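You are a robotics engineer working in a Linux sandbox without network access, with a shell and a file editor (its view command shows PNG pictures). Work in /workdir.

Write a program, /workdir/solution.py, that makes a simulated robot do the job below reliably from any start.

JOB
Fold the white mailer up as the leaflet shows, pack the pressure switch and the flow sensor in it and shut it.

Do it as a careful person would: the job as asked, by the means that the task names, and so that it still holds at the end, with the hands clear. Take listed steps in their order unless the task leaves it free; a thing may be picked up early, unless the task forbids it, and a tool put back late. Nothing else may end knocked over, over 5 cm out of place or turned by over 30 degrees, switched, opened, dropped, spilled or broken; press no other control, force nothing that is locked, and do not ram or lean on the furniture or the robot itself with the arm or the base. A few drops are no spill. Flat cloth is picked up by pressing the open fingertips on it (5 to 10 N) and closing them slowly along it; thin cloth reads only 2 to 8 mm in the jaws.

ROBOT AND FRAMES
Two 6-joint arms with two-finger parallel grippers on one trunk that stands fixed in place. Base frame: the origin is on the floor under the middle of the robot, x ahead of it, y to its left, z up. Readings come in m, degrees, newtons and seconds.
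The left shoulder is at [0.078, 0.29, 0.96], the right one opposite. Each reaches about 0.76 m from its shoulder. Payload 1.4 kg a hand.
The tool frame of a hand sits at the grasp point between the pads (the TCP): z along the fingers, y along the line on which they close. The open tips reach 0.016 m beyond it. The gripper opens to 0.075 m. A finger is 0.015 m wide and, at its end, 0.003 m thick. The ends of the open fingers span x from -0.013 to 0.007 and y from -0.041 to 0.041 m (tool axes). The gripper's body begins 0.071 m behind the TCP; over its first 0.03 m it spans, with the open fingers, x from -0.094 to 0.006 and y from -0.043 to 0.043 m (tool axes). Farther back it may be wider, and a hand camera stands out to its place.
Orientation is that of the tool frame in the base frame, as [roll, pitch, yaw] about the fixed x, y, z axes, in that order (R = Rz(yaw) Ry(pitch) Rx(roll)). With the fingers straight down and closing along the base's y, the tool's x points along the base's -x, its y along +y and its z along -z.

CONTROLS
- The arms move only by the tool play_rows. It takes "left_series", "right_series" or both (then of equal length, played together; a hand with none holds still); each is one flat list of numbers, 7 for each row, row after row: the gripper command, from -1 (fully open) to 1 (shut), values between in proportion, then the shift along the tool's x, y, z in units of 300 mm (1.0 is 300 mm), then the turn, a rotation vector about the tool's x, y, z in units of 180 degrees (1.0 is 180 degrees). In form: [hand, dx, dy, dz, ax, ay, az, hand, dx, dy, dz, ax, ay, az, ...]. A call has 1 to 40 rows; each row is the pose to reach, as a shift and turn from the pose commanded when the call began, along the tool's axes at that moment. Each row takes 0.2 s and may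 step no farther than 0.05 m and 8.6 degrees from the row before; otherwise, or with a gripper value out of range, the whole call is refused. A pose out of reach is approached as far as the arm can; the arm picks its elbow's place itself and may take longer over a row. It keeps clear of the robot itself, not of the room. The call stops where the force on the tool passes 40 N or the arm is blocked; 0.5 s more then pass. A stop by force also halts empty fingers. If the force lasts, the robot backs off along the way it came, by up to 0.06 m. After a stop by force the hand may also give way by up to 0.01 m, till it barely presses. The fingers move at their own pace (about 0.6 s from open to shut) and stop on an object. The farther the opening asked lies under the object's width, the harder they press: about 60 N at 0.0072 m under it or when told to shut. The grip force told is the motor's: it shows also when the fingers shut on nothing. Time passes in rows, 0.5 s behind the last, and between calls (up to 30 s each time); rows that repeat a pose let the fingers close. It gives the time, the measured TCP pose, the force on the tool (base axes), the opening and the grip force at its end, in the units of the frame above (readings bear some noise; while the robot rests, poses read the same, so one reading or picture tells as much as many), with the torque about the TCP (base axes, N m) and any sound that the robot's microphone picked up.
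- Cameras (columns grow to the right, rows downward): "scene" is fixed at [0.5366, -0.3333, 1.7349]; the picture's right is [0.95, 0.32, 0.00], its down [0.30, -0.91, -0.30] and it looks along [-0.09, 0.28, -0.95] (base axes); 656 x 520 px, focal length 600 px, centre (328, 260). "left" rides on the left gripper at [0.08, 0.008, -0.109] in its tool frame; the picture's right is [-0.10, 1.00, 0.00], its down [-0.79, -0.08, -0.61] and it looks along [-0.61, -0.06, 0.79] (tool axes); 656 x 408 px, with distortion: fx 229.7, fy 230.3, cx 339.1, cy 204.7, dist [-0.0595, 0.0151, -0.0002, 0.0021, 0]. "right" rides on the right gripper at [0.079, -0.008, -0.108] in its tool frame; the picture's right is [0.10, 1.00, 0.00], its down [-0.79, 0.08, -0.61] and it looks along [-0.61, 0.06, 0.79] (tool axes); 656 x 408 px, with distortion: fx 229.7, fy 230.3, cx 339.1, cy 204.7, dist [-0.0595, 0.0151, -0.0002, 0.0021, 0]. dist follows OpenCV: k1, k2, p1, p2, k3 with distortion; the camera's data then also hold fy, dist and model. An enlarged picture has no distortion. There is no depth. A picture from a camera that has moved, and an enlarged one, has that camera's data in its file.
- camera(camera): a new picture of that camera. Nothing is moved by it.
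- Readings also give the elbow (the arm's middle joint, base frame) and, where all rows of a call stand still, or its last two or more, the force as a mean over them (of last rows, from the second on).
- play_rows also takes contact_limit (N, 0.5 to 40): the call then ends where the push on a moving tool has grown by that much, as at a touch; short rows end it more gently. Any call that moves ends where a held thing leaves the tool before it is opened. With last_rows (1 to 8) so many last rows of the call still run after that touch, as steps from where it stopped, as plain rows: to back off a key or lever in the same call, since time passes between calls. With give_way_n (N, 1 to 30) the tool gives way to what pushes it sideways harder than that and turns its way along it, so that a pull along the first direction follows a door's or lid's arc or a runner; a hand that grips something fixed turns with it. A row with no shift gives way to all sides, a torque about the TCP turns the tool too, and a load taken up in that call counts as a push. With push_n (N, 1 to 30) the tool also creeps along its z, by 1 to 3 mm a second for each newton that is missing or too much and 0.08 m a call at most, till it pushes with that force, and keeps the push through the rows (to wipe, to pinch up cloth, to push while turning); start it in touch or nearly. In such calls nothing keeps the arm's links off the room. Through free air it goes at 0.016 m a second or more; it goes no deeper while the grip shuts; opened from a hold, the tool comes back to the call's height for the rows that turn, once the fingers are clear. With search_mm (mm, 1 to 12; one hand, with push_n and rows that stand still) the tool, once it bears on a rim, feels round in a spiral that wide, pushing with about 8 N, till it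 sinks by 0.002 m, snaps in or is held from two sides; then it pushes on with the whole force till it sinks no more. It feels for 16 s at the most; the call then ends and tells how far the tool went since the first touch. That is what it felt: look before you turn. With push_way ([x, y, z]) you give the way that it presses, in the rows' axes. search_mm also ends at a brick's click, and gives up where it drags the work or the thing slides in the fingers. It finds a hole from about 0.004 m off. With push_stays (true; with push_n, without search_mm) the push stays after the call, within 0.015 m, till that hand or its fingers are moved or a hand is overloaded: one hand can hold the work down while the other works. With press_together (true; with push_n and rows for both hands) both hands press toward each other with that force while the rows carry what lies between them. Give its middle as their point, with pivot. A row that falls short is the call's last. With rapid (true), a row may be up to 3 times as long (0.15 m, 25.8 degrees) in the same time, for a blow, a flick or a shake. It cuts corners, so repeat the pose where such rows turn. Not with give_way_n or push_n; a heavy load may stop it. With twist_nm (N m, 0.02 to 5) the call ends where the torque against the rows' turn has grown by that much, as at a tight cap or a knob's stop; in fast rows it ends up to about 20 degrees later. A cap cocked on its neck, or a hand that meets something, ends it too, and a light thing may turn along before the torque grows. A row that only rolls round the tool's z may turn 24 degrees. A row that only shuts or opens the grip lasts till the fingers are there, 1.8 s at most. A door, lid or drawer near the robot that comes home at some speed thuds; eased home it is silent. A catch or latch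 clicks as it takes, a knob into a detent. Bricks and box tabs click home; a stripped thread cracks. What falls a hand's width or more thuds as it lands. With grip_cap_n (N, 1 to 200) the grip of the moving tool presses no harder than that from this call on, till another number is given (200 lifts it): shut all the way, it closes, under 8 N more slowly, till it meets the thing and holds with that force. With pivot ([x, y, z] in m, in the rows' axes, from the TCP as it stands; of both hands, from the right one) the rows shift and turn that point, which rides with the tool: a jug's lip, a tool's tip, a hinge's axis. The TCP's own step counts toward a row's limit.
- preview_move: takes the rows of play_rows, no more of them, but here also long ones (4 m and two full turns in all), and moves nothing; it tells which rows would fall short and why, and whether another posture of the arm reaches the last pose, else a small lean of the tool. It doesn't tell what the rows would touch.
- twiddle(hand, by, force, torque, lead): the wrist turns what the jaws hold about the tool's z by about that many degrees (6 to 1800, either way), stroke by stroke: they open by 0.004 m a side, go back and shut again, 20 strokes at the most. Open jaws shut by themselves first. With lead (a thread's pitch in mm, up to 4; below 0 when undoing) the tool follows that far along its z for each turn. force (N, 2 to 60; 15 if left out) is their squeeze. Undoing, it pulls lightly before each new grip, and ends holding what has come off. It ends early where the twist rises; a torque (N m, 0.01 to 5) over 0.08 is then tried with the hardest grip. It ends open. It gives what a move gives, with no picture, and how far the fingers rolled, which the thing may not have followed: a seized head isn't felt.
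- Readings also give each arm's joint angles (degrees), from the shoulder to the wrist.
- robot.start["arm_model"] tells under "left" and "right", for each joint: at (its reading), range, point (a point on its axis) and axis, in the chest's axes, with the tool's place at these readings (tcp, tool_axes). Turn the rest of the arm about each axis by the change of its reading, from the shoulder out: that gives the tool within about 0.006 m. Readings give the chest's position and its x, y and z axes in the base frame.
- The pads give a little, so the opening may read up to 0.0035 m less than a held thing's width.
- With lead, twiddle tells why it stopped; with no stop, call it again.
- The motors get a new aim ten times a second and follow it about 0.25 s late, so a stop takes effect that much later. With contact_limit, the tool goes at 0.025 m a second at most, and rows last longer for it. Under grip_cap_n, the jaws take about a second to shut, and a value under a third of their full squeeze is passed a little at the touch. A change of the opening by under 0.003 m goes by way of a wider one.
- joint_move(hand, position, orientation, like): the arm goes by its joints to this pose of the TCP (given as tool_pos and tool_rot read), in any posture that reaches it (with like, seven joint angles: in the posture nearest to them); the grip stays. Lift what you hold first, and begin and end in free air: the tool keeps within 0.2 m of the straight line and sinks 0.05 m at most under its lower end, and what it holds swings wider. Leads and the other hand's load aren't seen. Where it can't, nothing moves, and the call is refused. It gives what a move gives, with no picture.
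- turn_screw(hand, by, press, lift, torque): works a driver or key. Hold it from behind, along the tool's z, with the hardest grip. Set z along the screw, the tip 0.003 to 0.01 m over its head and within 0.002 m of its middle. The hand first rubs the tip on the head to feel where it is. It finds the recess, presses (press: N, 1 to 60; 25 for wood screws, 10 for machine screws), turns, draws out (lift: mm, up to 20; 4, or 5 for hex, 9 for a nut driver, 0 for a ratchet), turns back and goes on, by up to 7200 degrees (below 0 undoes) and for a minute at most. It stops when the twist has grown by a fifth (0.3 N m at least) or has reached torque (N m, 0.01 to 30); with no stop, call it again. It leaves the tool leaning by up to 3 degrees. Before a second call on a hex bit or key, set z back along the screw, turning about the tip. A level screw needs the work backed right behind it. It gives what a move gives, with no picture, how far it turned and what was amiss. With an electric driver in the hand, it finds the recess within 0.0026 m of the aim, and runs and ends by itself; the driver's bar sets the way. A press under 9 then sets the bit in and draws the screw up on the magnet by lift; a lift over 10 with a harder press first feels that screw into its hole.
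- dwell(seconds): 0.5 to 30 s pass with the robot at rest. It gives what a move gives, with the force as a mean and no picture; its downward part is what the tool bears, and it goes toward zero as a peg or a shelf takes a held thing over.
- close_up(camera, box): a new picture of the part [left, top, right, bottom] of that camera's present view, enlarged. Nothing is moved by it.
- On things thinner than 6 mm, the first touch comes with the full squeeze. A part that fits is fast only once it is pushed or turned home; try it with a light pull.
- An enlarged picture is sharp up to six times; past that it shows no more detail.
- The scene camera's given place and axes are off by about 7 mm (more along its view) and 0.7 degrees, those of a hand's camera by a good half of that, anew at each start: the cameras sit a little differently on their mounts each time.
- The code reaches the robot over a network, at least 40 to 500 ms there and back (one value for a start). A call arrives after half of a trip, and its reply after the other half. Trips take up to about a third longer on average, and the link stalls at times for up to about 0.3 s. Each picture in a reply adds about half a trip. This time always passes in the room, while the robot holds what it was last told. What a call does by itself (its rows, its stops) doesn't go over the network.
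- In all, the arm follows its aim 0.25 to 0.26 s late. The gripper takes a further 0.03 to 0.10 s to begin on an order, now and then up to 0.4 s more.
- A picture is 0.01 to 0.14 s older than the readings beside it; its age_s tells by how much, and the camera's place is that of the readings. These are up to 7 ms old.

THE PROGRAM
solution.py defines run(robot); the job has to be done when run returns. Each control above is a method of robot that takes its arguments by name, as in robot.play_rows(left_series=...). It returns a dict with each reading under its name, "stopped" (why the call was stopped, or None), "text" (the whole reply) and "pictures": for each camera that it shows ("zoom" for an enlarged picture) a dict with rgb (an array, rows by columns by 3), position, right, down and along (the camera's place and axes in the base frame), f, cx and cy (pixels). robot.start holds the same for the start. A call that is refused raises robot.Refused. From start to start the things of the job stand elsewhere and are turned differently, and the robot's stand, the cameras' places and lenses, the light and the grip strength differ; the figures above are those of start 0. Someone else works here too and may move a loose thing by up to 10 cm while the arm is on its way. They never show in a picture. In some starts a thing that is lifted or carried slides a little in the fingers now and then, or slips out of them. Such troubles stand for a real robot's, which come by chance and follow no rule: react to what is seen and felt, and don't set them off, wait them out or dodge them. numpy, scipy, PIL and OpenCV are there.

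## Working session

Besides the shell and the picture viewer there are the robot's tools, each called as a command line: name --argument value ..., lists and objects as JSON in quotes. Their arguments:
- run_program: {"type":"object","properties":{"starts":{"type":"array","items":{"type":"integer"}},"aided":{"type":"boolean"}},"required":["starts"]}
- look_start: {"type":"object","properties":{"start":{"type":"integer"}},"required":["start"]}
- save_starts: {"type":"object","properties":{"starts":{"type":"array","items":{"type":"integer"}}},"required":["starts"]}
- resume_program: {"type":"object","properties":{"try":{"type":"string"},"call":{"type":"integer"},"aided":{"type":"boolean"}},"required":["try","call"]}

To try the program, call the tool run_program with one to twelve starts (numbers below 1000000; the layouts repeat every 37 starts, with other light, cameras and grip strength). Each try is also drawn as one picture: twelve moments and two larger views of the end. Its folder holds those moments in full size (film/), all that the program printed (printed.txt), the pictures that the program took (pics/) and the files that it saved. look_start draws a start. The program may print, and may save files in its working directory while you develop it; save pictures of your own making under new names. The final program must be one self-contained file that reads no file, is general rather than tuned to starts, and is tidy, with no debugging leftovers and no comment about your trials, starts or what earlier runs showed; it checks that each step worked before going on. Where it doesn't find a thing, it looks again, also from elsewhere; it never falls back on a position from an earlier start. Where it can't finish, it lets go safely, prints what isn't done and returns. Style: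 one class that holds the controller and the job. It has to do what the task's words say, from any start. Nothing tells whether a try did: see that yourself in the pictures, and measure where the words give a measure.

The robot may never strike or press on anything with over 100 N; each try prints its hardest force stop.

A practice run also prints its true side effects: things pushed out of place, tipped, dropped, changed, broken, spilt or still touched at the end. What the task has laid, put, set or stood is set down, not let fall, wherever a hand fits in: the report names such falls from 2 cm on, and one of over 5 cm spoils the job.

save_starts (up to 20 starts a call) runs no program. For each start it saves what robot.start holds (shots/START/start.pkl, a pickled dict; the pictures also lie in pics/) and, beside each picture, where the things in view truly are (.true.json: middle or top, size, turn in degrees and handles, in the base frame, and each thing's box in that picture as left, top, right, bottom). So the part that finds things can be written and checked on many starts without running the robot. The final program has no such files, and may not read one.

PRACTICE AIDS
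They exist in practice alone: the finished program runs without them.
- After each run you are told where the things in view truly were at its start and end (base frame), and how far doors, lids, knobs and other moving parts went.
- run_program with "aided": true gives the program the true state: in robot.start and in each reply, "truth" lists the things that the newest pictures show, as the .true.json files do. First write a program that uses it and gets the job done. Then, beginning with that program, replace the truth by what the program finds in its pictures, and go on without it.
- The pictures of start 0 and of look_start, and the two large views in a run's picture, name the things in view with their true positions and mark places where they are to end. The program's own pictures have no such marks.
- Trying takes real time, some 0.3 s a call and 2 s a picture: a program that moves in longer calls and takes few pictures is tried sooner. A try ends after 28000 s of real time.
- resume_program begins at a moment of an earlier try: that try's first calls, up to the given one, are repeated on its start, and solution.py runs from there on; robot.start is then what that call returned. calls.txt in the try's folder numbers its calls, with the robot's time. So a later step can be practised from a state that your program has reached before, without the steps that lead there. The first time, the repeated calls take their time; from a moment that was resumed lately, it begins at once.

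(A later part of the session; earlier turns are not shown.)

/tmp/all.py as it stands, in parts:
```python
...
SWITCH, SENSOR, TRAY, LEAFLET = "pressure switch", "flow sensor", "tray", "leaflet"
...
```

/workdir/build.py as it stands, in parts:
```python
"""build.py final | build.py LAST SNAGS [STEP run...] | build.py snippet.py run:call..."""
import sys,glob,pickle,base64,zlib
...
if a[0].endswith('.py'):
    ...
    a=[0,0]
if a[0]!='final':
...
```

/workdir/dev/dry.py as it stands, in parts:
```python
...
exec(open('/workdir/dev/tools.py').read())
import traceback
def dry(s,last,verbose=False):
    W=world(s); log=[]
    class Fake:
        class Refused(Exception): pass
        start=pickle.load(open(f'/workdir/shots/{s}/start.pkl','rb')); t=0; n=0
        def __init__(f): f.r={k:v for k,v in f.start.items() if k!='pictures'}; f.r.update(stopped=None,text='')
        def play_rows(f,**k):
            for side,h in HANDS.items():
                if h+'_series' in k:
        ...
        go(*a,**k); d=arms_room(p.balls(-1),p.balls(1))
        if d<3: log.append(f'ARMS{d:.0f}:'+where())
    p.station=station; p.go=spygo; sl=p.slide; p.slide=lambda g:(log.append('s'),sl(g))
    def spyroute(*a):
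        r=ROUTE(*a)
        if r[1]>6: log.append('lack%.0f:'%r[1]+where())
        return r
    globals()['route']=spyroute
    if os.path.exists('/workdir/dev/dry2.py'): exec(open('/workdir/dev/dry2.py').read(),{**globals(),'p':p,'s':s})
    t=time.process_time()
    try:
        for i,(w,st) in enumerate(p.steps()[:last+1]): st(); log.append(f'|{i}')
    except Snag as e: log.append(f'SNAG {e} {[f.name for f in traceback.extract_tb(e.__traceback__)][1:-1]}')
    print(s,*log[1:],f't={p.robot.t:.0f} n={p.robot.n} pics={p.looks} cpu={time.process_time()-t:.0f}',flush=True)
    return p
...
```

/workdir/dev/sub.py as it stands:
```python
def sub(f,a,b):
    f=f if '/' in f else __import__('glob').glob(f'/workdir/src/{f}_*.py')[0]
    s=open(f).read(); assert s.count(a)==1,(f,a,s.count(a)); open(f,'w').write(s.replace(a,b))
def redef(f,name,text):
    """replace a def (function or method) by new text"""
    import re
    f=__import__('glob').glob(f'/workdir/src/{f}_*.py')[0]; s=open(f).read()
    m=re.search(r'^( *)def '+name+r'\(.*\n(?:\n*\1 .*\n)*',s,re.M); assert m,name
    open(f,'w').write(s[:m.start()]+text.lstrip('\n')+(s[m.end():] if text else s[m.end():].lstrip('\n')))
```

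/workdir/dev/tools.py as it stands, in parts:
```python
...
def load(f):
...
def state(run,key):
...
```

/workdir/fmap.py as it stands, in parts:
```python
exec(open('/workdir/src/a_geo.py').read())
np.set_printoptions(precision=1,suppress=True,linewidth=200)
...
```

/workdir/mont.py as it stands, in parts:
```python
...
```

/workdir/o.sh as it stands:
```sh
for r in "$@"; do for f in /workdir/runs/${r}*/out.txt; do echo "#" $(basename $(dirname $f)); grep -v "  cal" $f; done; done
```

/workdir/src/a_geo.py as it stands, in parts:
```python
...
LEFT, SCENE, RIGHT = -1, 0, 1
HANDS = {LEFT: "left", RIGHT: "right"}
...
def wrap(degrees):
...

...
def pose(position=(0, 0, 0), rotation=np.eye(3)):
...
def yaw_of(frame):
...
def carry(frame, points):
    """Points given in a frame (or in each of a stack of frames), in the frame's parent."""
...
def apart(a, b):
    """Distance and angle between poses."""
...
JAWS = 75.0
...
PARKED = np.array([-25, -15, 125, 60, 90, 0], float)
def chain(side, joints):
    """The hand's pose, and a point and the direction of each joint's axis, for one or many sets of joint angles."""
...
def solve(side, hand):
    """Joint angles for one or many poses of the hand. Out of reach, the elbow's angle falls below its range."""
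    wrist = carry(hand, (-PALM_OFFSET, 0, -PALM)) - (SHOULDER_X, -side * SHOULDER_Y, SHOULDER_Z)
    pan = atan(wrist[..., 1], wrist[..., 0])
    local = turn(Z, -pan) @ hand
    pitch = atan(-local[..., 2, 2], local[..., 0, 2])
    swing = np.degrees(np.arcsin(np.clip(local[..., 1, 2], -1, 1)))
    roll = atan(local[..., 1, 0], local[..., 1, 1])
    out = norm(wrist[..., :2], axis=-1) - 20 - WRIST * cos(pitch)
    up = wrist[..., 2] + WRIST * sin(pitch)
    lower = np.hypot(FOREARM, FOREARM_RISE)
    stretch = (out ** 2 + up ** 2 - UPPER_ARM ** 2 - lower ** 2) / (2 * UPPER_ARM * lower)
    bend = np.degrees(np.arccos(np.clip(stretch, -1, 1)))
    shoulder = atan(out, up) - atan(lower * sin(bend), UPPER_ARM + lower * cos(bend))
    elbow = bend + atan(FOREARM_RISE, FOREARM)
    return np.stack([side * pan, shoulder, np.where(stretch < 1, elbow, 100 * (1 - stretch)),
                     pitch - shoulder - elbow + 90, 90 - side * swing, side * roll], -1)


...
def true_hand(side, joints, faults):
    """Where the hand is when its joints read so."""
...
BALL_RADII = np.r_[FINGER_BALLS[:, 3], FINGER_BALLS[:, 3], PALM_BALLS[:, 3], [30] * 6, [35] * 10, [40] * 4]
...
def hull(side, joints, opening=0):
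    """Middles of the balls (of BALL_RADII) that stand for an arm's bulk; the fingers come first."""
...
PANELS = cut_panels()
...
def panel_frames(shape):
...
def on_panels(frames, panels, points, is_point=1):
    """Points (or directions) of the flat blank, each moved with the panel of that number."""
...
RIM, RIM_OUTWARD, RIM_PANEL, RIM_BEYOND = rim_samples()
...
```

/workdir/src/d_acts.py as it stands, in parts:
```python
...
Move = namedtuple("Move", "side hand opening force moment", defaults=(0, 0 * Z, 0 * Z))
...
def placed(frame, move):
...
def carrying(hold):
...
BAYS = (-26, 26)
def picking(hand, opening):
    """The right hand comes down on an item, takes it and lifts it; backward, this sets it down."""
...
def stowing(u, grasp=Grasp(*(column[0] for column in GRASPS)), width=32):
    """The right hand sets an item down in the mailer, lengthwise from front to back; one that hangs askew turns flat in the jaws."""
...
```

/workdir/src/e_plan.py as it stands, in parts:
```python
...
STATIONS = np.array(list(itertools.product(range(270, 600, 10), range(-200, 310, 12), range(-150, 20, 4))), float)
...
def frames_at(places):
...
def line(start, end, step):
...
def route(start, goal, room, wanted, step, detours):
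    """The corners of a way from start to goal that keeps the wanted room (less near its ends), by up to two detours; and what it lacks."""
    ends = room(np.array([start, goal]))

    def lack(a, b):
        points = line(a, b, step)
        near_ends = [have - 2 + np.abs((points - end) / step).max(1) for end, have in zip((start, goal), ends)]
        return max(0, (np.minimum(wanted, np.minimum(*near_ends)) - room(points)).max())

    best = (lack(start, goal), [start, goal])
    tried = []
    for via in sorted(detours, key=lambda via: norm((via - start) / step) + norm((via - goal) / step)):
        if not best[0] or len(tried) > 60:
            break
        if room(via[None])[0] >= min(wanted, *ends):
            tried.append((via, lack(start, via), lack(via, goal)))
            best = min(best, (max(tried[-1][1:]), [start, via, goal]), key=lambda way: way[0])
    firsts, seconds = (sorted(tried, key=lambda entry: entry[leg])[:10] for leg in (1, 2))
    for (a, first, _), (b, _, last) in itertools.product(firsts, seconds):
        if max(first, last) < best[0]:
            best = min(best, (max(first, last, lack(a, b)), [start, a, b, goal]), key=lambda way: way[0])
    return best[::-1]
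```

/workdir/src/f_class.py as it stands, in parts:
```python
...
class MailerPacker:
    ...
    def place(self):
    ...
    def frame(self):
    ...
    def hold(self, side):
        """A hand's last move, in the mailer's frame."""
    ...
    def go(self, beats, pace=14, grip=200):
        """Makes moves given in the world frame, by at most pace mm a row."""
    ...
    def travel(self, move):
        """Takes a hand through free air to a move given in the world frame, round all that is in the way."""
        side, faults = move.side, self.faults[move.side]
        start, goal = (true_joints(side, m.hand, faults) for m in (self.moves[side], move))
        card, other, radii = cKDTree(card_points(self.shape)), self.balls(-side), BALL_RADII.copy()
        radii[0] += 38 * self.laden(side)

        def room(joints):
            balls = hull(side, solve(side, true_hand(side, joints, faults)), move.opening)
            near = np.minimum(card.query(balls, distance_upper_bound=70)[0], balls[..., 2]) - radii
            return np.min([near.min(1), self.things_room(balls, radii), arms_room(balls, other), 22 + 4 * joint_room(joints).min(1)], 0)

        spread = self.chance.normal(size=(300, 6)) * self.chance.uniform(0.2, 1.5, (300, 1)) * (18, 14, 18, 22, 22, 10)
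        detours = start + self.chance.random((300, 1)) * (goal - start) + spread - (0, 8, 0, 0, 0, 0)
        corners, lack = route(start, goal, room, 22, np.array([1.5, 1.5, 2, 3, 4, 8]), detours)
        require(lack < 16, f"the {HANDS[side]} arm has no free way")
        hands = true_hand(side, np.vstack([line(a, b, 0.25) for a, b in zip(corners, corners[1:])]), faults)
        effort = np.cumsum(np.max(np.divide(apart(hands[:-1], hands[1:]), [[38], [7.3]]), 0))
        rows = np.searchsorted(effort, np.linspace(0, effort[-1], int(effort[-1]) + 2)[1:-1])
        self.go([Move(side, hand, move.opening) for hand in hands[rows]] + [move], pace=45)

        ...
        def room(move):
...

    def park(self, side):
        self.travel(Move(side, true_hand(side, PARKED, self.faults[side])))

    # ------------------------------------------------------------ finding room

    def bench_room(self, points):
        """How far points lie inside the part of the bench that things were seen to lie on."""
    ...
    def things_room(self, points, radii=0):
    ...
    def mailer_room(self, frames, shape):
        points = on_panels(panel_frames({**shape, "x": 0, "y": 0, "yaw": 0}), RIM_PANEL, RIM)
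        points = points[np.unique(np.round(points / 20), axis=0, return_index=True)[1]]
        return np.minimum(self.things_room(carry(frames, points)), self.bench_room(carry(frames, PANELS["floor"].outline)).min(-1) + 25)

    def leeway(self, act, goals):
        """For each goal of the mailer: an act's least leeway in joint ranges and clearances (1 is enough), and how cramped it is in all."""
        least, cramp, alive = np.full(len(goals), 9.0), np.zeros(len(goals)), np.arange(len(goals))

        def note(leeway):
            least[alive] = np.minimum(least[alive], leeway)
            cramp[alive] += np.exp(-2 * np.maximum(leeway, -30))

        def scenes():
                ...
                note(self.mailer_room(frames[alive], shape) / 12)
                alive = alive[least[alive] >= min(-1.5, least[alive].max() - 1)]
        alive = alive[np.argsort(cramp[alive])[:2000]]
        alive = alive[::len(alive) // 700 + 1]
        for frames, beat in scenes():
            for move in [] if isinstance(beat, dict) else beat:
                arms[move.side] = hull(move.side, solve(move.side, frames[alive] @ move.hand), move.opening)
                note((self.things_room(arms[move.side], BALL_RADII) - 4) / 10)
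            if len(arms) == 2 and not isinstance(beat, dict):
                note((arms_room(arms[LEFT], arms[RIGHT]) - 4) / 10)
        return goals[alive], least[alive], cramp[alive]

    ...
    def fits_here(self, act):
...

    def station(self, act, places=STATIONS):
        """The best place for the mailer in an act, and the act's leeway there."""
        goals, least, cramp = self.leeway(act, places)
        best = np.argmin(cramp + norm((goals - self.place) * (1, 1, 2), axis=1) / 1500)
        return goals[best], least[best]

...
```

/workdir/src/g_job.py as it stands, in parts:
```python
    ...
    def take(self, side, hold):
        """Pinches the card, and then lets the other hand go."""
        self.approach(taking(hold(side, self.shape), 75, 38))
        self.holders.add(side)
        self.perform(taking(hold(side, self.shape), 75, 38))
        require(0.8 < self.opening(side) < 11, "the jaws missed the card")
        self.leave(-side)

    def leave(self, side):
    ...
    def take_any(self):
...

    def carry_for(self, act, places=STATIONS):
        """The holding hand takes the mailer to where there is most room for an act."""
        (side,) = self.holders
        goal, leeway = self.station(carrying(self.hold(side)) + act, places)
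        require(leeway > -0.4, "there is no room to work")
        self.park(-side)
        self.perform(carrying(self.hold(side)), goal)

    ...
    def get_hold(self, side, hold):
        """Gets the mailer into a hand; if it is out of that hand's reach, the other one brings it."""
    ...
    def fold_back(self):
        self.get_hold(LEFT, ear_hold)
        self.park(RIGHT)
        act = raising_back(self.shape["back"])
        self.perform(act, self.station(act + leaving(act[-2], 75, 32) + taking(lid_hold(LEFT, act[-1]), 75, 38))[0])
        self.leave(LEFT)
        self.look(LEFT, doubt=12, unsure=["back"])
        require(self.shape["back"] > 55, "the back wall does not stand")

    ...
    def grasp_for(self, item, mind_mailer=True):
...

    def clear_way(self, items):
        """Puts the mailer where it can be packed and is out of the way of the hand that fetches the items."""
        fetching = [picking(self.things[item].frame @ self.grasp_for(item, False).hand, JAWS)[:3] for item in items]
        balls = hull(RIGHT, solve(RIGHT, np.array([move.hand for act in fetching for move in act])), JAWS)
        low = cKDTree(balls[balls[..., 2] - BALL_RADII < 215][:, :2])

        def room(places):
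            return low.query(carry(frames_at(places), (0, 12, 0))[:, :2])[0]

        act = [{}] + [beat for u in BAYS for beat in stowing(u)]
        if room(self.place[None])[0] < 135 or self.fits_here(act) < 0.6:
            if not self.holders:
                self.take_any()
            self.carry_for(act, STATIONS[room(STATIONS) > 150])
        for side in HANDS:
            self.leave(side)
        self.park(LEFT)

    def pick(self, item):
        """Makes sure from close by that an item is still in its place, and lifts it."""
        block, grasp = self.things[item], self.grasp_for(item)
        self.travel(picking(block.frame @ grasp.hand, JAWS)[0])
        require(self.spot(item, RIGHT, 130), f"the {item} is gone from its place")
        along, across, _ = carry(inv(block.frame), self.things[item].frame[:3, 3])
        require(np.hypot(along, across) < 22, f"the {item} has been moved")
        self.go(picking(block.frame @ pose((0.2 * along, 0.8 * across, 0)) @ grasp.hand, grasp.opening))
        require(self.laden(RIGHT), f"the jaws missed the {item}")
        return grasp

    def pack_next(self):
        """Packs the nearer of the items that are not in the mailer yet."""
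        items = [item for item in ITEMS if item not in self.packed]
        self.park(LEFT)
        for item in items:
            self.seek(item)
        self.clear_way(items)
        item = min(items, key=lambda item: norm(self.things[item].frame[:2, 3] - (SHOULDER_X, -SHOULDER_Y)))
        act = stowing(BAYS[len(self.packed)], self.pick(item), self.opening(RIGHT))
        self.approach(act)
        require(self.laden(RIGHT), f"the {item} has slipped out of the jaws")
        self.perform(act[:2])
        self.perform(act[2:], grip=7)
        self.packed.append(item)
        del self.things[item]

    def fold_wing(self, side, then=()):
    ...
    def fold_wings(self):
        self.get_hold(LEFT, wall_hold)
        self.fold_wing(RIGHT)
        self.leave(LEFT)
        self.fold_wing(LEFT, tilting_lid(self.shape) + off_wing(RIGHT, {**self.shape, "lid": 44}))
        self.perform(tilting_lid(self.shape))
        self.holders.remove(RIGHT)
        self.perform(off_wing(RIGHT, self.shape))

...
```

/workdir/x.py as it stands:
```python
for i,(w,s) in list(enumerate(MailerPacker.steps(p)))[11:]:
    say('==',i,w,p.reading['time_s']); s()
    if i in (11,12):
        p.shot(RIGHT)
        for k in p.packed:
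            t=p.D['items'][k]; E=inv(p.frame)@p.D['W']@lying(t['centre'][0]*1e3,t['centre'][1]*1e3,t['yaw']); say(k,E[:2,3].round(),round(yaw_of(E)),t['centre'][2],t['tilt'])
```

resume_program --try "093_start3" --call 206 --aided true

```text
start 3: the program ran to its end; ended at 504 s after 27 calls; force stops 0; side effects: pressure switch is still touched; picture: runs/094_start3/film.png
truly, at the start (base frame, m): white mailer middle [0.473, -0.019, 0.741], turned 45.0 degrees; pressure switch middle [0.598, -0.169, 0.754], turned 173.0 degrees; white mailer inside top [0.47, -0.017, 0.743], turned 45.0 degrees; flow sensor middle [0.579, -0.257, 0.754], turned 163.0 degrees; mailer leaflet middle [0.592, 0.355, 0.873], turned -39.0 degrees; white mailer right lid wing middle [0.426, 0.156, 0.741], turned to 0.0 degrees (shut 90.0, open 0.0); white mailer tuck flap middle [0.31, 0.142, 0.741], turned to -0.0 degrees (shut 90.0, open 0.0); white mailer lid middle [0.362, 0.091, 0.741], turned to -0.0 degrees (shut 90.0, open 0.0); white mailer right back ear middle [0.49, 0.108, 0.741], turned to 0.0 degrees (shut 90.0, open 0.0)
truly, at the end (base frame, m): white mailer middle [0.457, 0.004, 0.741], turned -96.0 degrees; pressure switch middle [0.596, -0.168, 0.793], turned 172.0 degrees; white mailer inside top [0.46, 0.003, 0.743], turned -96.0 degrees; flow sensor middle [0.462, 0.028, 0.753], turned 174.0 degrees; calibration tray middle [0.59, -0.212, 0.746], turned 169.0 degrees; white mailer right lid wing middle [0.505, -0.094, 0.847], turned to -0.1 degrees (shut 90.0, open 0.0); white mailer right wall top middle [0.449, -0.076, 0.797], turned to 80.1 degrees (shut 90.0, open 0.0); white mailer right outer wall middle [0.448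, -0.079, 0.769], turned to 89.6 degrees (shut 90.0, open 0.0); white mailer right inner wall middle [0.449, -0.072, 0.771], turned to 99.1 degrees (shut 90.0, open 0.0); white mailer lid middle [0.514, -0.002, 0.846], turned to -6.6 degrees (shut 90.0, open 0.0); white mailer back wall middle [0.508, -0.001, 0.769], turned to 89.6 degrees (shut 90.0, open 0.0); white mailer tuck flap middle [0.523, -0.003, 0.919], turned to 0.2 degrees (shut 90.0, open 0.0); white mailer front wall middle [0.404, 0.009, 0.769], turned to 88.0 degrees (shut 90.0, open 0.0); white mailer left back ear middle [0.494, 0.08, 0.768], turned to 89.4 degrees (shut 90.0, open 0.0); white mailer left lid wing middle [0.523, 0.089, 0.847], turned to 0.0 degrees (shut 90.0, open 0.0); white mailer left inner wall middle [0.464, 0.08, 0.771], turned to 98.3 degrees (shut 90.0, open 0.0)
truly, parts that move: white mailer right lid wing turns from 90 (shut) to 0 (open) degrees: 0 at the start, -0.1 to 0 on the way, -0.1 at the end; white mailer tuck flap turns from 90 (shut) to 0 (open) degrees: -0 at the start, -0 to 0.3 on the way, 0.2 at the end; white mailer lid turns from 90 (shut) to 0 (open) degrees: -0 at the start, -6.6 to -0 on the way, -6.6 at the end; white mailer right back ear turns from 90 (shut) to 0 (open) degrees: 0 at the start, 0 to 0 on the way, 0 at the end; white mailer left outer wall turns from 90 (shut) to 0 (open) degrees: 46.4 at the start, 33.2 to 90 on the way, 89.5 at the end; white mailer left front ear turns from 90 (shut) to 0 (open) degrees: 90.7 at the start, 81.5 to 90.7 on the way, 89.4 at the end; white mailer left back ear turns from 90 (shut) to 0 (open) degrees: 90.5 at the start, 83.9 to 90.5 on the way, 89.4 at the end; white mailer left wall top turns from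 90 (shut) to 0 (open) degrees: 14.3 at the start, 14.2 to 98.4 on the way, 80.9 at the end
```

```bash
cd /workdir; sh o.sh 094
```

```text
# 094_start3
== 11 pack the first item 458.1
212 leave: R(82 -58 75)-1+1-1 o31.7 F2 box(2, 1, 0, 0) inR=99
221 approach: box(0, -1, 0, 0) LOOK 0.87/633 feL~82(89) beL~85(89) feR~84 beR~86
222 pack_next: R(-26 8 80)+1-0+1 o26.9 F5
223 pack_next: R(-26 3 95)+1+0-3 o36.7 F2
flow sensor [-24.   2.] -90 0.753 0
== 12 pack the second item 489.9
233 <module>: L(-358 -250 190)-2-0-2 o0.0 F1 R(158 168 53)+0-0-3 o31.2 F4 SNAG the right arm has no free way
== end t=504 cpu=7
```

```bash
cd /workdir; cat > /tmp/s.py <<'E'
exec(open('dev/tools.py').read())
p=state('094','c223'); g=p.grasp_for(SWITCH); print(g.lean,g.short,g.awkward); a=picking(p.things[SWITCH].frame@g.hand,50)
p.moves[RIGHT]=a[-1]; p.reading['right_opening']=.031; p.go=lambda *a,**k:None
R=route
def route(s,g,room,*a):
    print(s,g); print(room(line(s,g,a[1]))); r=R(s,g,room,*a); print(r[1],len(r[0])); return r
for k in range(3):
    try: p.travel(placed(p.frame,stowing(26,g)[0]))
    except Snag as e: print(e)
E
python3 /tmp/s.py
```

```text
32.0 0.0 0.0
[ 16.6  52.1  72.   23.8 103.4  20.9] [ 41.9  33.3  91.   30.3 113.5  43. ]
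[-12.3  -8.8  -5.    0.6   8.1   0.5  -9.5 -10.4 -12.6 -22.9 -33.3 -43.6 -34.1 -22.7 -11.4  -0.4  10.9  22.1]
22.32773034818485 3
the right arm has no free way
[ 16.6  52.1  72.   23.8 103.4  20.9] [ 41.9  33.3  91.   30.3 113.5  43. ]
[-12.3  -8.8  -5.    0.6   8.1   0.5  -9.5 -10.4 -12.6 -22.9 -33.3 -43.6 -34.1 -22.7 -11.4  -0.4  10.9  22.1]
6.459644043811638 3
[ 16.6  52.1  72.   23.8 103.4  20.9] [ 41.9  33.3  91.   30.3 113.5  43. ]
[-12.3  -8.8  -5.    0.6   8.1   0.5  -9.5 -10.4 -12.6 -22.9 -33.3 -43.6 -34.1 -22.7 -11.4  -0.4  10.9  22.1]
28.324392986454185 3
the right arm has no free way
```

```bash
cd /workdir; cat > /tmp/e.py <<'E'
exec(open('dev/sub.py').read())
sub('e','if room(via[None])[0] >= min(wanted, *ends):','if lack(via, via) < 3:')
sub('f','''        detours = start + self.chance.random((300, 1)) * (goal - start) + spread - (0, 8, 0, 0, 0, 0)
''','''        on_the_way = start + self.chance.random((300, 1)) * (goal - start)
        shifted = pose(self.chance.normal((0, 0, 50), 60, (300, 3))) @ chain(side, on_the_way)[0]
        detours = np.vstack([on_the_way + spread - (0, 8, 0, 0, 0, 0), solve(side, shifted)])
''')
sub('a','pitch - shoulder - elbow + 90,','wrap(pitch - shoulder - elbow + 90),')
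E
python3 /tmp/e.py; time python3 /tmp/s.py | grep -v '^\['; sed -i 's/\[11:\]/[12:]/' x.py; python3 build.py x.py 094:223
```

```text
32.0 0.0 0.0
22.386129134393897 3
the right arm has no free way
19.28097129277812 3
the right arm has no free way
34.53197612940732 3
the right arm has no free way
real	0m2.331s
user	0m2.225s
sys	0m0.106s
```

resume_program --try "094_start3" --call 223 --aided true

```text
start 3: the program ran to its end; ended at 504 s after 9 calls; force stops 0; side effects: mailer lid is still touched; mailer right dust is still touched; picture: runs/095_start3/film.png
truly, at the start (base frame, m): white mailer middle [0.473, -0.019, 0.741], turned 45.0 degrees; pressure switch middle [0.598, -0.169, 0.754], turned 173.0 degrees; white mailer inside top [0.47, -0.017, 0.743], turned 45.0 degrees; flow sensor middle [0.579, -0.257, 0.754], turned 163.0 degrees; mailer leaflet middle [0.592, 0.355, 0.873], turned -39.0 degrees; white mailer right lid wing middle [0.426, 0.156, 0.741], turned to 0.0 degrees (shut 90.0, open 0.0); white mailer tuck flap middle [0.31, 0.142, 0.741], turned to -0.0 degrees (shut 90.0, open 0.0); white mailer lid middle [0.362, 0.091, 0.741], turned to -0.0 degrees (shut 90.0, open 0.0); white mailer right back ear middle [0.49, 0.108, 0.741], turned to 0.0 degrees (shut 90.0, open 0.0)
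truly, at the end (base frame, m): white mailer middle [0.457, 0.004, 0.742], turned -96.0 degrees; pressure switch middle [0.598, -0.169, 0.754], turned 173.0 degrees; white mailer inside top [0.461, 0.003, 0.743], turned -96.0 degrees; flow sensor middle [0.462, 0.028, 0.753], turned 174.0 degrees; white mailer right lid wing middle [0.506, -0.094, 0.847], turned to -0.1 degrees (shut 90.0, open 0.0); white mailer lid middle [0.515, -0.002, 0.846], turned to -6.7 degrees (shut 90.0, open 0.0); white mailer right wall top middle [0.449, -0.076, 0.798], turned to 80.1 degrees (shut 90.0, open 0.0); white mailer tuck flap middle [0.525, -0.003, 0.919], turned to 0.2 degrees (shut 90.0, open 0.0); white mailer right inner wall middle [0.449, -0.072, 0.771], turned to 99.1 degrees (shut 90.0, open 0.0); white mailer right outer wall middle [0.449, -0.079, 0.77], turned to 89.6 degrees (shut 90.0, open 0.0); white mailer back wall middle [0.508, -0.001, 0.769], turned to 89.6 degrees (shut 90.0, open 0.0); white mailer right front ear middle [0.419, -0.073, 0.769], turned to 89.4 degrees (shut 90.0, open 0.0); white mailer front wall middle [0.405, 0.009, 0.77], turned to 88.0 degrees (shut 90.0, open 0.0); white mailer left lid wing middle [0.525, 0.089, 0.847], turned to 0.0 degrees (shut 90.0, open 0.0); white mailer left wall top middle [0.465, 0.083, 0.798], turned to 80.9 degrees (shut 90.0, open 0.0); white mailer left inner wall middle [0.464, 0.08, 0.771], turned to 98.3 degrees (shut 90.0, open 0.0)
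truly, parts that move: white mailer right lid wing turns from 90 (shut) to 0 (open) degrees: 0 at the start, -0.1 to 0 on the way, -0.1 at the end; white mailer tuck flap turns from 90 (shut) to 0 (open) degrees: -0 at the start, -0 to 0.3 on the way, 0.2 at the end; white mailer lid turns from 90 (shut) to 0 (open) degrees: -0 at the start, -6.7 to -0 on the way, -6.7 at the end; white mailer right back ear turns from 90 (shut) to 0 (open) degrees: 0 at the start, 0 to 0 on the way, 0 at the end; white mailer right inner wall turns from 90 (shut) to 0 (open) degrees: 100.2 at the start, 99.1 to 100.2 on the way, 99.1 at the end; white mailer right outer wall turns from 90 (shut) to 0 (open) degrees: 89.8 at the start, 89.6 to 89.9 on the way, 89.6 at the end; white mailer right wall top turns from 90 (shut) to 0 (open) degrees: 80.2 at the start, 80.1 to 80.2 on the way, 80.1 at the end; white mailer right front ear turns from 90 (shut) to 0 (open) degrees: 89.5 at the start, 89.4 to 89.5 on the way, 89.4 at the end
```

```bash
cd /workdir; sh o.sh 095
```

```text
# 095_start3
== 12 pack the second item 489.9
231 approach: box(2, 0, 0, 0) LOOK 0.86/780 feL~82 beL~85 feR~84(89) beR~86
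232 take: R(56 58 110)-1+1+1 o1.9 F3 box(2, 0, 0, 1)
   station 320,208,-66 -3.1 from 451,4,-96
232 <module>: L(-356 -248 190)-2-0-2 o0.0 F1 R(56 58 110)-1+1+1 o1.9 F3 SNAG there is no room to work
== end t=504 cpu=5
```

```bash
cd /workdir; cat > /tmp/e.py <<'E'
exec(open('dev/sub.py').read())
sub('g','''        del self.things[item]
''','')
sub('g','''the jaws missed the {item}")
''','''the jaws missed the {item}")
        del self.things[item]
''')
redef('g','clear_way','''
    def clear_way(self, items):
        """Puts the mailer where it can be packed and is out of the way of the hand that fetches the items."""
        fetching = [picking(self.things[item].frame @ self.grasp_for(item, False).hand, JAWS)[:3] for item in items]
        balls = hull(RIGHT, solve(RIGHT, np.array([move.hand for act in fetching for move in act])), JAWS)
        arm, radii = cKDTree(balls.reshape(-1, 3)), np.r_[np.tile(np.maximum(BALL_RADII, 25), len(balls)), 0]

        def room(places):
            distance, nearest = arm.query(carry(frames_at(places), outline_points(self.shape, 45)), distance_upper_bound=110)
            return (distance - radii[nearest]).min(1)

        act = [{}] + [beat for u in BAYS for beat in stowing(u)]
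        if room(self.place[None])[0] < (45 if self.holders else 20) or self.fits_here(act) < 0.6:
            if not self.holders:
                self.take_any()
            self.carry_for(act, STATIONS[::3][room(STATIONS[::3]) > 55])
        for side in HANDS:
            self.leave(side)
        self.park(LEFT)
''')
sub('f','''        points = on_panels(panel_frames({**shape, "x": 0, "y": 0, "yaw": 0}), RIM_PANEL, RIM)
        points = points[np.unique(np.round(points / 20), axis=0, return_index=True)[1]]
        return np.minimum(self.things_room(carry(frames, points)), self.bench_room(carry(frames, PANELS["floor"].outline)).min(-1) + 25)''',
'''        on_bench = self.bench_room(carry(frames, PANELS["floor"].outline)).min(-1) + 25
        return np.minimum(self.things_room(carry(frames, outline_points(shape, 20))), on_bench)''')
open('src/a_geo.py','a').write('''

def outline_points(shape, spacing):
    """Some points along the mailer's cuts and creases, in its own frame."""
    points = on_panels(panel_frames({**shape, "x": 0, "y": 0, "yaw": 0}), RIM_PANEL, RIM)
    return points[np.unique(np.round(points / spacing), axis=0, return_index=True)[1]]
''')
open('dev/dry2.py','w').write('''
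import traceback
def thick():
    f=[f.name for f in traceback.extract_stack()]
    if 'pick' in f or ('pack_next' in f and 'approach' in f and 'take' not in f): return 28
    return 5 if 'fold_wing' in f else 2
p.thick=thick
p.spot=lambda item,*a: item in p.things
''')
E
python3 /tmp/e.py; sed -i 's/^R=route/del p.things[SWITCH]; R=route/' /tmp/s.py; python3 /tmp/s.py | tail -8; python3 - <<'E'
import pickle
L=pickle.load(open('/workdir/v/layouts.pkl','rb')); print([s for s in range(37) if 'switch' not in L[s] or 'sensor' not in L[s]])
E
```

```text
[ 16.6  52.1  72.   23.8 103.4  20.9] [ 41.9  33.3  91.   30.3 113.5  43. ]
[  2.1   5.6   9.   12.4  11.5   0.5  -9.5 -10.4 -12.6 -22.9 -33.3 -43.6 -34.1 -22.7 -11.4  -0.4  10.9  22.1]
36.65408680455629 3
the right arm has no free way
[ 16.6  52.1  72.   23.8 103.4  20.9] [ 41.9  33.3  91.   30.3 113.5  43. ]
[  2.1   5.6   9.   12.4  11.5   0.5  -9.5 -10.4 -12.6 -22.9 -33.3 -43.6 -34.1 -22.7 -11.4  -0.4  10.9  22.1]
45.06873129514251 3
the right arm has no free way
[]
```

```bash
cd /workdir; sed -i 's/len(tried) > 60/len(tried) > 300/' src/e_plan.py; time python3 /tmp/s.py | grep -v '^\['; time python3 dev/dry.py 14 3 14 2>&1 | tail
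```

```text
32.0 0.0 0.0
0.0012612509021074914 3
0 3
0 3
14 0.5@390,-8,-30 s |1 |2 |3 2.2@390,-8,-38 2.4@470,-68,-78 |4 3.3@460,-20,-82 |5 |6 2.6@430,-8,-90 2.8@410,-44,-98 |7 |8 2.2@480,-32,-118 1.9@510,-44,-90 |9 |10 4.5@460,-20,-94 |11 |12 3.2@450,-20,-86 |13 0.8@470,-20,-98 |14 t=375 n=119 pics=66 cpu=40
3 0.5@390,28,-10 s |1 |2 |3 2.5@440,40,-26 2.9@520,64,-30 |4 2.6@390,148,-58 |5 |6 3.1@370,112,-78 3.3@390,-44,-106 |7 |8 2.1@470,-20,-118 1.8@520,64,-110 |9 2.6@520,64,-98 3.4@500,40,-78 |10 5.6@510,40,-62 |11 |12 ARMS-2:__init__/__init__/fold_wings/get_hold/take 3.5@500,52,-102 3.2@430,16,-82 |13 0.8@450,16,-98 |14 t=385 n=125 pics=66 cpu=42
real	0m6.087s
user	0m5.961s
sys	0m0.092s

real	0m42.999s
user	1m8.621s
sys	0m13.498s
```

```bash
cd /workdir; python3 - <<'E'
exec(open('dev/sub.py').read())
sub('g','''        self.get_hold(LEFT, wall_hold)
''','''        self.park(RIGHT)
        self.get_hold(LEFT, wall_hold)
''')
E
python3 build.py x.py 094:223; (python3 dev/dry.py 14 > /tmp/dry.txt 2>&1 &) ; sleep 1
```

```text
(no output)
```

resume_program --try "094_start3" --call 223 --aided true

```text
start 3: the program ran to its end; ended at 504 s after 9 calls; force stops 0; side effects: mailer lid is still touched; mailer right dust is still touched; picture: runs/096_start3/film.png
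truly, at the start (base frame, m): white mailer middle [0.473, -0.019, 0.741], turned 45.0 degrees; pressure switch middle [0.598, -0.169, 0.754], turned 173.0 degrees; white mailer inside top [0.47, -0.017, 0.743], turned 45.0 degrees; flow sensor middle [0.579, -0.257, 0.754], turned 163.0 degrees; mailer leaflet middle [0.592, 0.355, 0.873], turned -39.0 degrees; white mailer right lid wing middle [0.426, 0.156, 0.741], turned to 0.0 degrees (shut 90.0, open 0.0); white mailer tuck flap middle [0.31, 0.142, 0.741], turned to -0.0 degrees (shut 90.0, open 0.0); white mailer lid middle [0.362, 0.091, 0.741], turned to -0.0 degrees (shut 90.0, open 0.0); white mailer right back ear middle [0.49, 0.108, 0.741], turned to 0.0 degrees (shut 90.0, open 0.0)
truly, at the end (base frame, m): white mailer middle [0.456, 0.004, 0.742], turned -96.0 degrees; pressure switch middle [0.598, -0.169, 0.754], turned 173.0 degrees; white mailer inside top [0.46, 0.003, 0.743], turned -96.0 degrees; flow sensor middle [0.462, 0.028, 0.753], turned 174.0 degrees; white mailer right lid wing middle [0.506, -0.094, 0.847], turned to -0.1 degrees (shut 90.0, open 0.0); white mailer lid middle [0.515, -0.002, 0.846], turned to -6.8 degrees (shut 90.0, open 0.0); white mailer right wall top middle [0.449, -0.076, 0.797], turned to 80.1 degrees (shut 90.0, open 0.0); white mailer tuck flap middle [0.525, -0.003, 0.919], turned to 0.2 degrees (shut 90.0, open 0.0); white mailer right inner wall middle [0.449, -0.072, 0.771], turned to 99.1 degrees (shut 90.0, open 0.0); white mailer right outer wall middle [0.448, -0.079, 0.77], turned to 89.6 degrees (shut 90.0, open 0.0); white mailer back wall middle [0.508, -0.001, 0.769], turned to 89.6 degrees (shut 90.0, open 0.0); white mailer right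 front ear middle [0.419, -0.073, 0.769], turned to 89.4 degrees (shut 90.0, open 0.0); white mailer front wall middle [0.404, 0.009, 0.769], turned to 88.0 degrees (shut 90.0, open 0.0); white mailer left lid wing middle [0.524, 0.089, 0.847], turned to 0.0 degrees (shut 90.0, open 0.0); white mailer left wall top middle [0.465, 0.083, 0.797], turned to 80.9 degrees (shut 90.0, open 0.0); white mailer left inner wall middle [0.464, 0.08, 0.771], turned to 98.3 degrees (shut 90.0, open 0.0)
truly, parts that move: white mailer right lid wing turns from 90 (shut) to 0 (open) degrees: 0 at the start, -0.1 to 0 on the way, -0.1 at the end; white mailer tuck flap turns from 90 (shut) to 0 (open) degrees: -0 at the start, -0 to 0.2 on the way, 0.2 at the end; white mailer lid turns from 90 (shut) to 0 (open) degrees: -0 at the start, -6.8 to -0 on the way, -6.8 at the end; white mailer right back ear turns from 90 (shut) to 0 (open) degrees: 0 at the start, 0 to 0 on the way, 0 at the end; white mailer left wall top turns from 90 (shut) to 0 (open) degrees: 80.9 at the start, 80.9 to 80.9 on the way, 80.9 at the end; white mailer left inner wall turns from 90 (shut) to 0 (open) degrees: 98.3 at the start, 98.3 to 98.3 on the way, 98.3 at the end; white mailer left lid wing turns from 90 (shut) to 0 (open) degrees: 0 at the start, 0 to 0 on the way, 0 at the end; white mailer front wall turns from 90 (shut) to 0 (open) degrees: 88 at the start, 88 to 88 on the way, 88 at the end
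```

```bash
cd /workdir; sh o.sh 096
```

```text
# 096_start3
== 12 pack the second item 489.9
231 approach: box(3, 0, 0, 0) LOOK 0.86/786 feL~82 beL~85 feR~84(89) beR~86
232 take: R(56 58 110)-1+0-0 o1.9 F3 box(3, -1, 0, 0)
   station 290,-164,-74 -7.3 from 451,4,-96
232 <module>: L(-356 -248 190)-2-0-2 o0.0 F1 R(56 58 110)-1+0-0 o1.9 F3 SNAG there is no room to work
== end t=504 cpu=6
```

```bash
cd /workdir; cat > /tmp/s.py <<'E'
exec(open('dev/tools.py').read())
for r,k in (('094','c223'),('096','c232')):
    p=state(r,k); b=p.things[SWITCH]; print(b.frame[:3,3],yaw_of(b.frame),b.size,b.misfit,list(p.things),p.packed)
E
python3 /tmp/s.py; cat /tmp/dry.txt | cut -c1-20,100-
```

```text
[ 597.  -171.4    3.8] -8.049167392053597 (54, 30.5, 20.5) 0.2332328145279333 ['leaflet', 'pressure switch', 'flow sensor', 'tray'] []
[ 596.9 -171.7    3.8] -8.076147295387251 (54, 30.5, 20.5) 0.21798208428549817 ['leaflet', 'pressure switch', 'flow sensor', 'tray'] []
0 0.5@360,40,-34 s |6@460,-32,-86 |7 2.0@430,-8,-86 |8 2.2@480,4,-114 1.6@510,64,-106 |9 3.0@480,64,-94 3.0@460,28,-82 |10 4.9@430,112,-42 |11 |12 3.2@450,100,-90 2.5@410,16,-82 |13 0.8@460,4,-98 |14 t=386 n=128 pics=66 cpu=39
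1 0.5@360,-8,-34 s s8 |7 |8 2.1@450,64,-110 1.8@470,148,-102 |9 3.1@450,148,-86 2.3@440,160,-74 |10 4.3@370,172,-62 |11 |12 3.8@440,172,-46 2.6@460,148,-94 2.1@410,40,-78 |13 0.8@420,4,-102 |14 t=404 n=132 pics=74 cpu=46
```

```bash
cd /workdir; sed -i '1i p.packed=[SENSOR]; del p.things[SENSOR]' x.py; python3 build.py x.py 094:223
```

```text
(no output)
```

resume_program --try "094_start3" --call 223 --aided true

```text
start 3: the program ran to its end; ended at 497 s after 4 calls; force stops 0; side effects: none; picture: runs/097_start3/film.png
truly, at the start (base frame, m): white mailer middle [0.473, -0.019, 0.741], turned 45.0 degrees; pressure switch middle [0.598, -0.169, 0.754], turned 173.0 degrees; white mailer inside top [0.47, -0.017, 0.743], turned 45.0 degrees; flow sensor middle [0.579, -0.257, 0.754], turned 163.0 degrees; mailer leaflet middle [0.592, 0.355, 0.873], turned -39.0 degrees; white mailer right lid wing middle [0.426, 0.156, 0.741], turned to 0.0 degrees (shut 90.0, open 0.0); white mailer tuck flap middle [0.31, 0.142, 0.741], turned to -0.0 degrees (shut 90.0, open 0.0); white mailer lid middle [0.362, 0.091, 0.741], turned to -0.0 degrees (shut 90.0, open 0.0); white mailer right back ear middle [0.49, 0.108, 0.741], turned to 0.0 degrees (shut 90.0, open 0.0)
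truly, at the end (base frame, m): white mailer middle [0.457, 0.004, 0.741], turned -96.0 degrees; pressure switch middle [0.598, -0.169, 0.754], turned 173.0 degrees; white mailer inside top [0.46, 0.003, 0.743], turned -96.0 degrees; flow sensor middle [0.462, 0.028, 0.753], turned 174.0 degrees; white mailer lid middle [0.514, -0.002, 0.846], turned to -6.6 degrees (shut 90.0, open 0.0); white mailer left wall top middle [0.464, 0.083, 0.797], turned to 80.9 degrees (shut 90.0, open 0.0); white mailer left inner wall middle [0.464, 0.08, 0.771], turned to 98.3 degrees (shut 90.0, open 0.0); white mailer left lid wing middle [0.523, 0.089, 0.847], turned to 0.0 degrees (shut 90.0, open 0.0); white mailer front wall middle [0.404, 0.009, 0.769], turned to 88.0 degrees (shut 90.0, open 0.0); white mailer back wall middle [0.508, -0.001, 0.769], turned to 89.6 degrees (shut 90.0, open 0.0); white mailer left outer wall middle [0.465, 0.087, 0.769], turned to 89.5 degrees (shut 90.0, open 0.0); white mailer left front ear middle [0.435, 0.086, 0.768], turned to 89.4 degrees (shut 90.0, open 0.0); white mailer tuck flap middle [0.523, -0.003, 0.919], turned to 0.2 degrees (shut 90.0, open 0.0); white mailer right wall top middle [0.449, -0.076, 0.797], turned to 80.1 degrees (shut 90.0, open 0.0); white mailer right inner wall middle [0.449, -0.072, 0.771], turned to 99.1 degrees (shut 90.0, open 0.0); white mailer right lid wing middle [0.505, -0.094, 0.847], turned to -0.1 degrees (shut 90.0, open 0.0)
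truly, parts that move: white mailer right lid wing turns from 90 (shut) to 0 (open) degrees: 0 at the start, -0.1 to 0 on the way, -0.1 at the end; white mailer tuck flap turns from 90 (shut) to 0 (open) degrees: -0 at the start, -0 to 0.2 on the way, 0.2 at the end; white mailer lid turns from 90 (shut) to 0 (open) degrees: -0 at the start, -6.6 to -0 on the way, -6.6 at the end; white mailer right back ear turns from 90 (shut) to 0 (open) degrees: 0 at the start, 0 to 0 on the way, 0 at the end; white mailer left wall top turns from 90 (shut) to 0 (open) degrees: 80.9 at the start, 80.9 to 80.9 on the way, 80.9 at the end; white mailer left inner wall turns from 90 (shut) to 0 (open) degrees: 98.3 at the start, 98.3 to 98.3 on the way, 98.3 at the end; white mailer left lid wing turns from 90 (shut) to 0 (open) degrees: 0 at the start, 0 to 0 on the way, 0 at the end; white mailer front wall turns from 90 (shut) to 0 (open) degrees: 88 at the start, 88 to 88 on the way, 88 at the end
```

```bash
cd /workdir; sh o.sh 097
```

```text
# 097_start3
== 12 pack the second item 489.9
   ! 227 stopped stopped in row 14 (left hand): the arm was blocked (arm near
   ! 227 left hand ou row 13 (row 13: the arm would meet the other arm; short by 0
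227 <module>: L(-184 36 238)+0+0+0 o37.9 F3 R(-25 4 93)+0+0+0 o36.7 F1 SNAG stopped in row 14 (left hand): the arm was blocked (arm near the other arm); the commanded pose is now the measured one
== end t=496 cpu=2
```

```bash
cd /workdir; python3 - <<'E'
exec(open('dev/sub.py').read())
sub('g','''        self.park(RIGHT)
        self.get_hold(LEFT, wall_hold)
''','''        self.get_hold(LEFT, wall_hold)
''')
sub('g','''lets the other hand go."""
''','''lets the other hand go."""
        if not self.holders:
            self.park(-side)
''')
redef('f','park','''
    def park(self, side):
        parked = true_hand(side, PARKED, self.faults[side])
        if apart(parked, self.moves[side].hand)[0] > 20:
            self.travel(Move(side, parked))
''')
E
python3 build.py x.py 094:223
```

```text
(no output)
```

resume_program --try "094_start3" --call 223 --aided true

```text
start 3: the program ran to its end; ended at 503 s after 7 calls; force stops 0; side effects: mailer front is still touched; picture: runs/098_start3/film.png
truly, at the start (base frame, m): white mailer middle [0.473, -0.019, 0.741], turned 45.0 degrees; pressure switch middle [0.598, -0.169, 0.754], turned 173.0 degrees; white mailer inside top [0.47, -0.017, 0.743], turned 45.0 degrees; flow sensor middle [0.579, -0.257, 0.754], turned 163.0 degrees; mailer leaflet middle [0.592, 0.355, 0.873], turned -39.0 degrees; white mailer right lid wing middle [0.426, 0.156, 0.741], turned to 0.0 degrees (shut 90.0, open 0.0); white mailer tuck flap middle [0.31, 0.142, 0.741], turned to -0.0 degrees (shut 90.0, open 0.0); white mailer lid middle [0.362, 0.091, 0.741], turned to -0.0 degrees (shut 90.0, open 0.0); white mailer right back ear middle [0.49, 0.108, 0.741], turned to 0.0 degrees (shut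 90.0, open 0.0)
truly, at the end (base frame, m): white mailer middle [0.457, 0.004, 0.742], turned -95.0 degrees; pressure switch middle [0.598, -0.169, 0.754], turned 173.0 degrees; white mailer inside top [0.461, 0.004, 0.743], turned -95.0 degrees; flow sensor middle [0.462, 0.028, 0.753], turned 174.0 degrees; white mailer front wall middle [0.405, 0.009, 0.769], turned to 88.0 degrees (shut 90.0, open 0.0); white mailer left front ear middle [0.434, 0.086, 0.768], turned to 89.4 degrees (shut 90.0, open 0.0); white mailer left inner wall middle [0.464, 0.08, 0.771], turned to 98.3 degrees (shut 90.0, open 0.0); white mailer left wall top middle [0.464, 0.084, 0.797], turned to 80.9 degrees (shut 90.0, open 0.0); white mailer left outer wall middle [0.465, 0.087, 0.769], turned to 89.5 degrees (shut 90.0, open 0.0); white mailer back wall middle [0.508, -0.001, 0.769], turned to 89.6 degrees (shut 90.0, open 0.0); white mailer right front ear middle [0.42, -0.073, 0.768], turned to 89.4 degrees (shut 90.0, open 0.0); white mailer right inner wall middle [0.45, -0.072, 0.771], turned to 99.1 degrees (shut 90.0, open 0.0); white mailer lid middle [0.515, -0.001, 0.846], turned to -6.6 degrees (shut 90.0, open 0.0); white mailer right wall top middle [0.45, -0.076, 0.797], turned to 80.1 degrees (shut 90.0, open 0.0); white mailer left lid wing middle [0.523, 0.09, 0.847], turned to 0.0 degrees (shut 90.0, open 0.0); white mailer right outer wall middle [0.449, -0.079, 0.769], turned to 89.6 degrees (shut 90.0, open 0.0)
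truly, parts that move: white mailer right lid wing turns from 90 (shut) to 0 (open) degrees: 0 at the start, -0.1 to 0 on the way, -0.1 at the end; white mailer tuck flap turns from 90 (shut) to 0 (open) degrees: -0 at the start, -0 to 0.2 on the way, 0.2 at the end; white mailer lid turns from 90 (shut) to 0 (open) degrees: -0 at the start, -6.6 to -0 on the way, -6.6 at the end; white mailer right back ear turns from 90 (shut) to 0 (open) degrees: 0 at the start, 0 to 0 on the way, 0 at the end; white mailer left wall top turns from 90 (shut) to 0 (open) degrees: 80.9 at the start, 80.9 to 80.9 on the way, 80.9 at the end; white mailer left inner wall turns from 90 (shut) to 0 (open) degrees: 98.3 at the start, 98.3 to 98.3 on the way, 98.3 at the end; white mailer left lid wing turns from 90 (shut) to 0 (open) degrees: 0 at the start, 0 to 0 on the way, 0 at the end; white mailer front wall turns from 90 (shut) to 0 (open) degrees: 88 at the start, 88 to 88 on the way, 88 at the end
```

```bash
cd /workdir; sh o.sh 098
```

```text
# 098_start3
== 12 pack the second item 489.9
229 approach: box(0, 1, 0, 0) LOOK 0.87/567 feL~82(89) beL~85 feR~84(89) beR~86 inR~95(99)
230 take: L(-45 -52 31)-0+0+0 o2.2 F3 box(0, 1, 1, 0)
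   station 450,-8,-22 -6.9 from 450,2,-96
230 <module>: L(-45 -52 31)-0+0+0 o2.2 F3 R(405 -172 189)+1-0-1 o0.0 F2 SNAG there is no room to work
== end t=503 cpu=3
```

```bash
cd /workdir; cat > /tmp/s.py <<'E'
exec(open('dev/tools.py').read())
p=state('098','c230'); b=p.things[SWITCH]; print(b.frame[:3,3],yaw_of(b.frame),b.size,b.misfit,list(p.things),p.packed)
E
python3 /tmp/s.py; sed -n '/^def patches/,$p' src/c_find.py; ls runs/098_start3/pics
```

```text
[ 596.9 -171.7    3.8] 171.96199264481032 (54, 30.5, 20.5) 0.22511618347221862 ['leaflet', 'pressure switch', 'tray'] ['flow sensor']
def patches(view, thing):
    """Outlines of the patches that have a thing's colour."""
    rgb = cv2.GaussianBlur(view.rgb.astype(np.float32), (0, 0), 0.8) + 8
    red, green, blue = np.moveaxis(rgb, -1, 0)
    if thing == SWITCH:
        masks = [(red > 1.3 * green) & (red > 1.4 * blue) & (green > 0.95 * blue)]
    elif thing == TRAY:
        masks = [(blue > 1.65 * red) & (blue > 1.25 * green)]
    else:
        switch = np.zeros(red.shape, np.uint8)
        for outline in patches(view, SWITCH):
            cv2.fillConvexPoly(switch, outline, 1)
        masks = [(rgb.max(-1) < share * np.percentile(blue, 70)) & (switch == 0) for share in (0.25, 0.31, 0.37, 0.44, 0.55)]
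    masks = [cv2.morphologyEx(np.uint8(mask), cv2.MORPH_CLOSE, np.ones((5, 5))) for mask in masks]
    outlines = [cv2.convexHull(c)[:, 0] for mask in masks for c in cv2.findContours(mask, cv2.RETR_EXTERNAL, cv2.CHAIN_APPROX_SIMPLE)[0]]
    return [outline for outline in outlines if cv2.contourArea(outline) > 60]


def ground(view, at, height):
    """The points at that height which show at these pixels."""
    fx, fy, cx, cy, *distortion = view.lens
    rays = cv2.undistortPoints(np.float64(at)[:, None], np.array([[fx, 0, cx], [0, fy, cy], [0, 0, 1.]]), np.float64(distortion))[:, 0]
    rays = np.column_stack([rays, np.ones(len(rays))]) @ view.pose[:3, :3].T
    return view.pose[:3, 3] + rays * (height - view.pose[2, 3]) / np.minimum(rays[:, 2:], -1e-3)


def find_block(view, thing, near, reach, foot=3.0):
    """The block of a thing's size, lying on its back or side at about that height, that fits a patch of its colour best."""
    length, width, height = BLOCKS[thing]
    found = []
    for outline in patches(view, thing):
        middle = ground(view, (outline.min(0) + outline.max(0))[None] / 2, foot + height / 2)[0]
        scale = norm(middle - view.pose[:3, 3]) / view.lens[0]
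        if norm(middle[:2] - near[:2]) > reach or not 0.8 * width < scale * np.ptp(outline, axis=0).max() < 2.5 * length:
            continue
        support = (outline @ COMPASS.T).max(0) + 0.5
        for size in [(length, width, height)] + [(length, height, width)] * (thing != TRAY):
            def frame(place):
                return pose((foot + place[3]) * Z) @ lying(*place[:3])

            def gaps(place):
                return np.r_[scale * ((pixels(view, carry(frame(place), CORNERS * size)) @ COMPASS.T).max(0) - support), [0.5 * place[3]] * 4]

            best = min((least_squares(gaps, (*middle[:2], yaw, 0), loss="soft_l1", max_nfev=15) for yaw in range(0, 180, 45)), key=lambda r: r.cost)
            found.append(Block(frame(best.x), size, np.abs(best.fun).mean() + 0.9 * (size[1] != width)))
    return min((block for block in found if block.misfit < 1.5 + length / 40), key=lambda block: block.misfit, default=None)
281_scene.json
281_scene.png
282_zoom.json
282_zoom.png
285_left.json
285_left.png
286_zoom.json
286_zoom.png
```

```bash
cd /workdir; cat >> /tmp/s.py <<'E'
def cf(act,places):
    print(len(places),places.min(0),places.max(0)); h=p.hold(LEFT)
    for n,a in (('act',act),('carry',carrying(h)),('both',carrying(h)+act)): print(n,p.station(a,places))
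    why(p,act,p.place); why(p,[p.shape]+act,np.array([510,40,-62.])); print(fmt(p.shape))
p.carry_for=cf; p.leave=p.park=lambda s:0
p.clear_way([SWITCH])
E
python3 /tmp/s.py
```

```text
[ 596.9 -171.7    3.8] 171.96199264481032 (54, 30.5, 20.5) 0.22511618347221862 ['leaflet', 'pressure switch', 'tray'] ['flow sensor']
12112 [ 270. -200. -150.] [590. 304.  18.]
act (array([430.,  52., -94.]), np.float64(6.787409564518758))
carry (array([440.,  52., -98.]), np.float64(5.038472682298068))
both (array([450.,  -8., -22.]), np.float64(-6.948158972560836))
[450.2   1.9 -95.7] {'card': (-0.1, 0)}
[510.  40. -62.] {}
x=450 y=2 yaw=-96 z=0 back=90 tip=0 front=88 lid=-8 beR=86 feR=84 outR=89 topR=83 inR=95 beL=85 feL=82 outL=89 topL=83 inL=99
```

```bash
cd /workdir; python3 - <<'E'
exec(open('dev/sub.py').read())
sub('f','def leeway(self, act, goals):','def leeway(self, act, goals, together=True):')
sub('f','if len(arms) == 2 and not','if together and len(arms) == 2 and not')
sub('f','def station(self, act, places=STATIONS):','def station(self, act, places=STATIONS, together=True):')
sub('f','self.leeway(act, places)','self.leeway(act, places, together)')
sub('g','def carry_for(self, act, places=STATIONS):','def carry_for(self, act, **terms):')
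sub('g','+ act, places)','+ act, **terms)')
sub('g','self.carry_for(act, STATIONS[::3][room(STATIONS[::3]) > 55])','self.carry_for(act, places=STATIONS[::3][room(STATIONS[::3]) > 55], together=False)')
E
python3 build.py x.py 094:223; cut -c1-3 /tmp/dry.txt | tr '\n' ' '; grep -o '^[0-9]* \|SNAG.*\|ARMS[^ ]*\|lack[^ ]*' /tmp/dry.txt | tr '\n' ' ' | sed 's/__init__\///g'
```

```text
0 0 1 0 3 0 2 0 5 0 4 - 7 0 6 0 8 0 9 0 10  0  1  3  2  lack9:crease_walls/slide_for 5  4  7  6  8  9  10  
```

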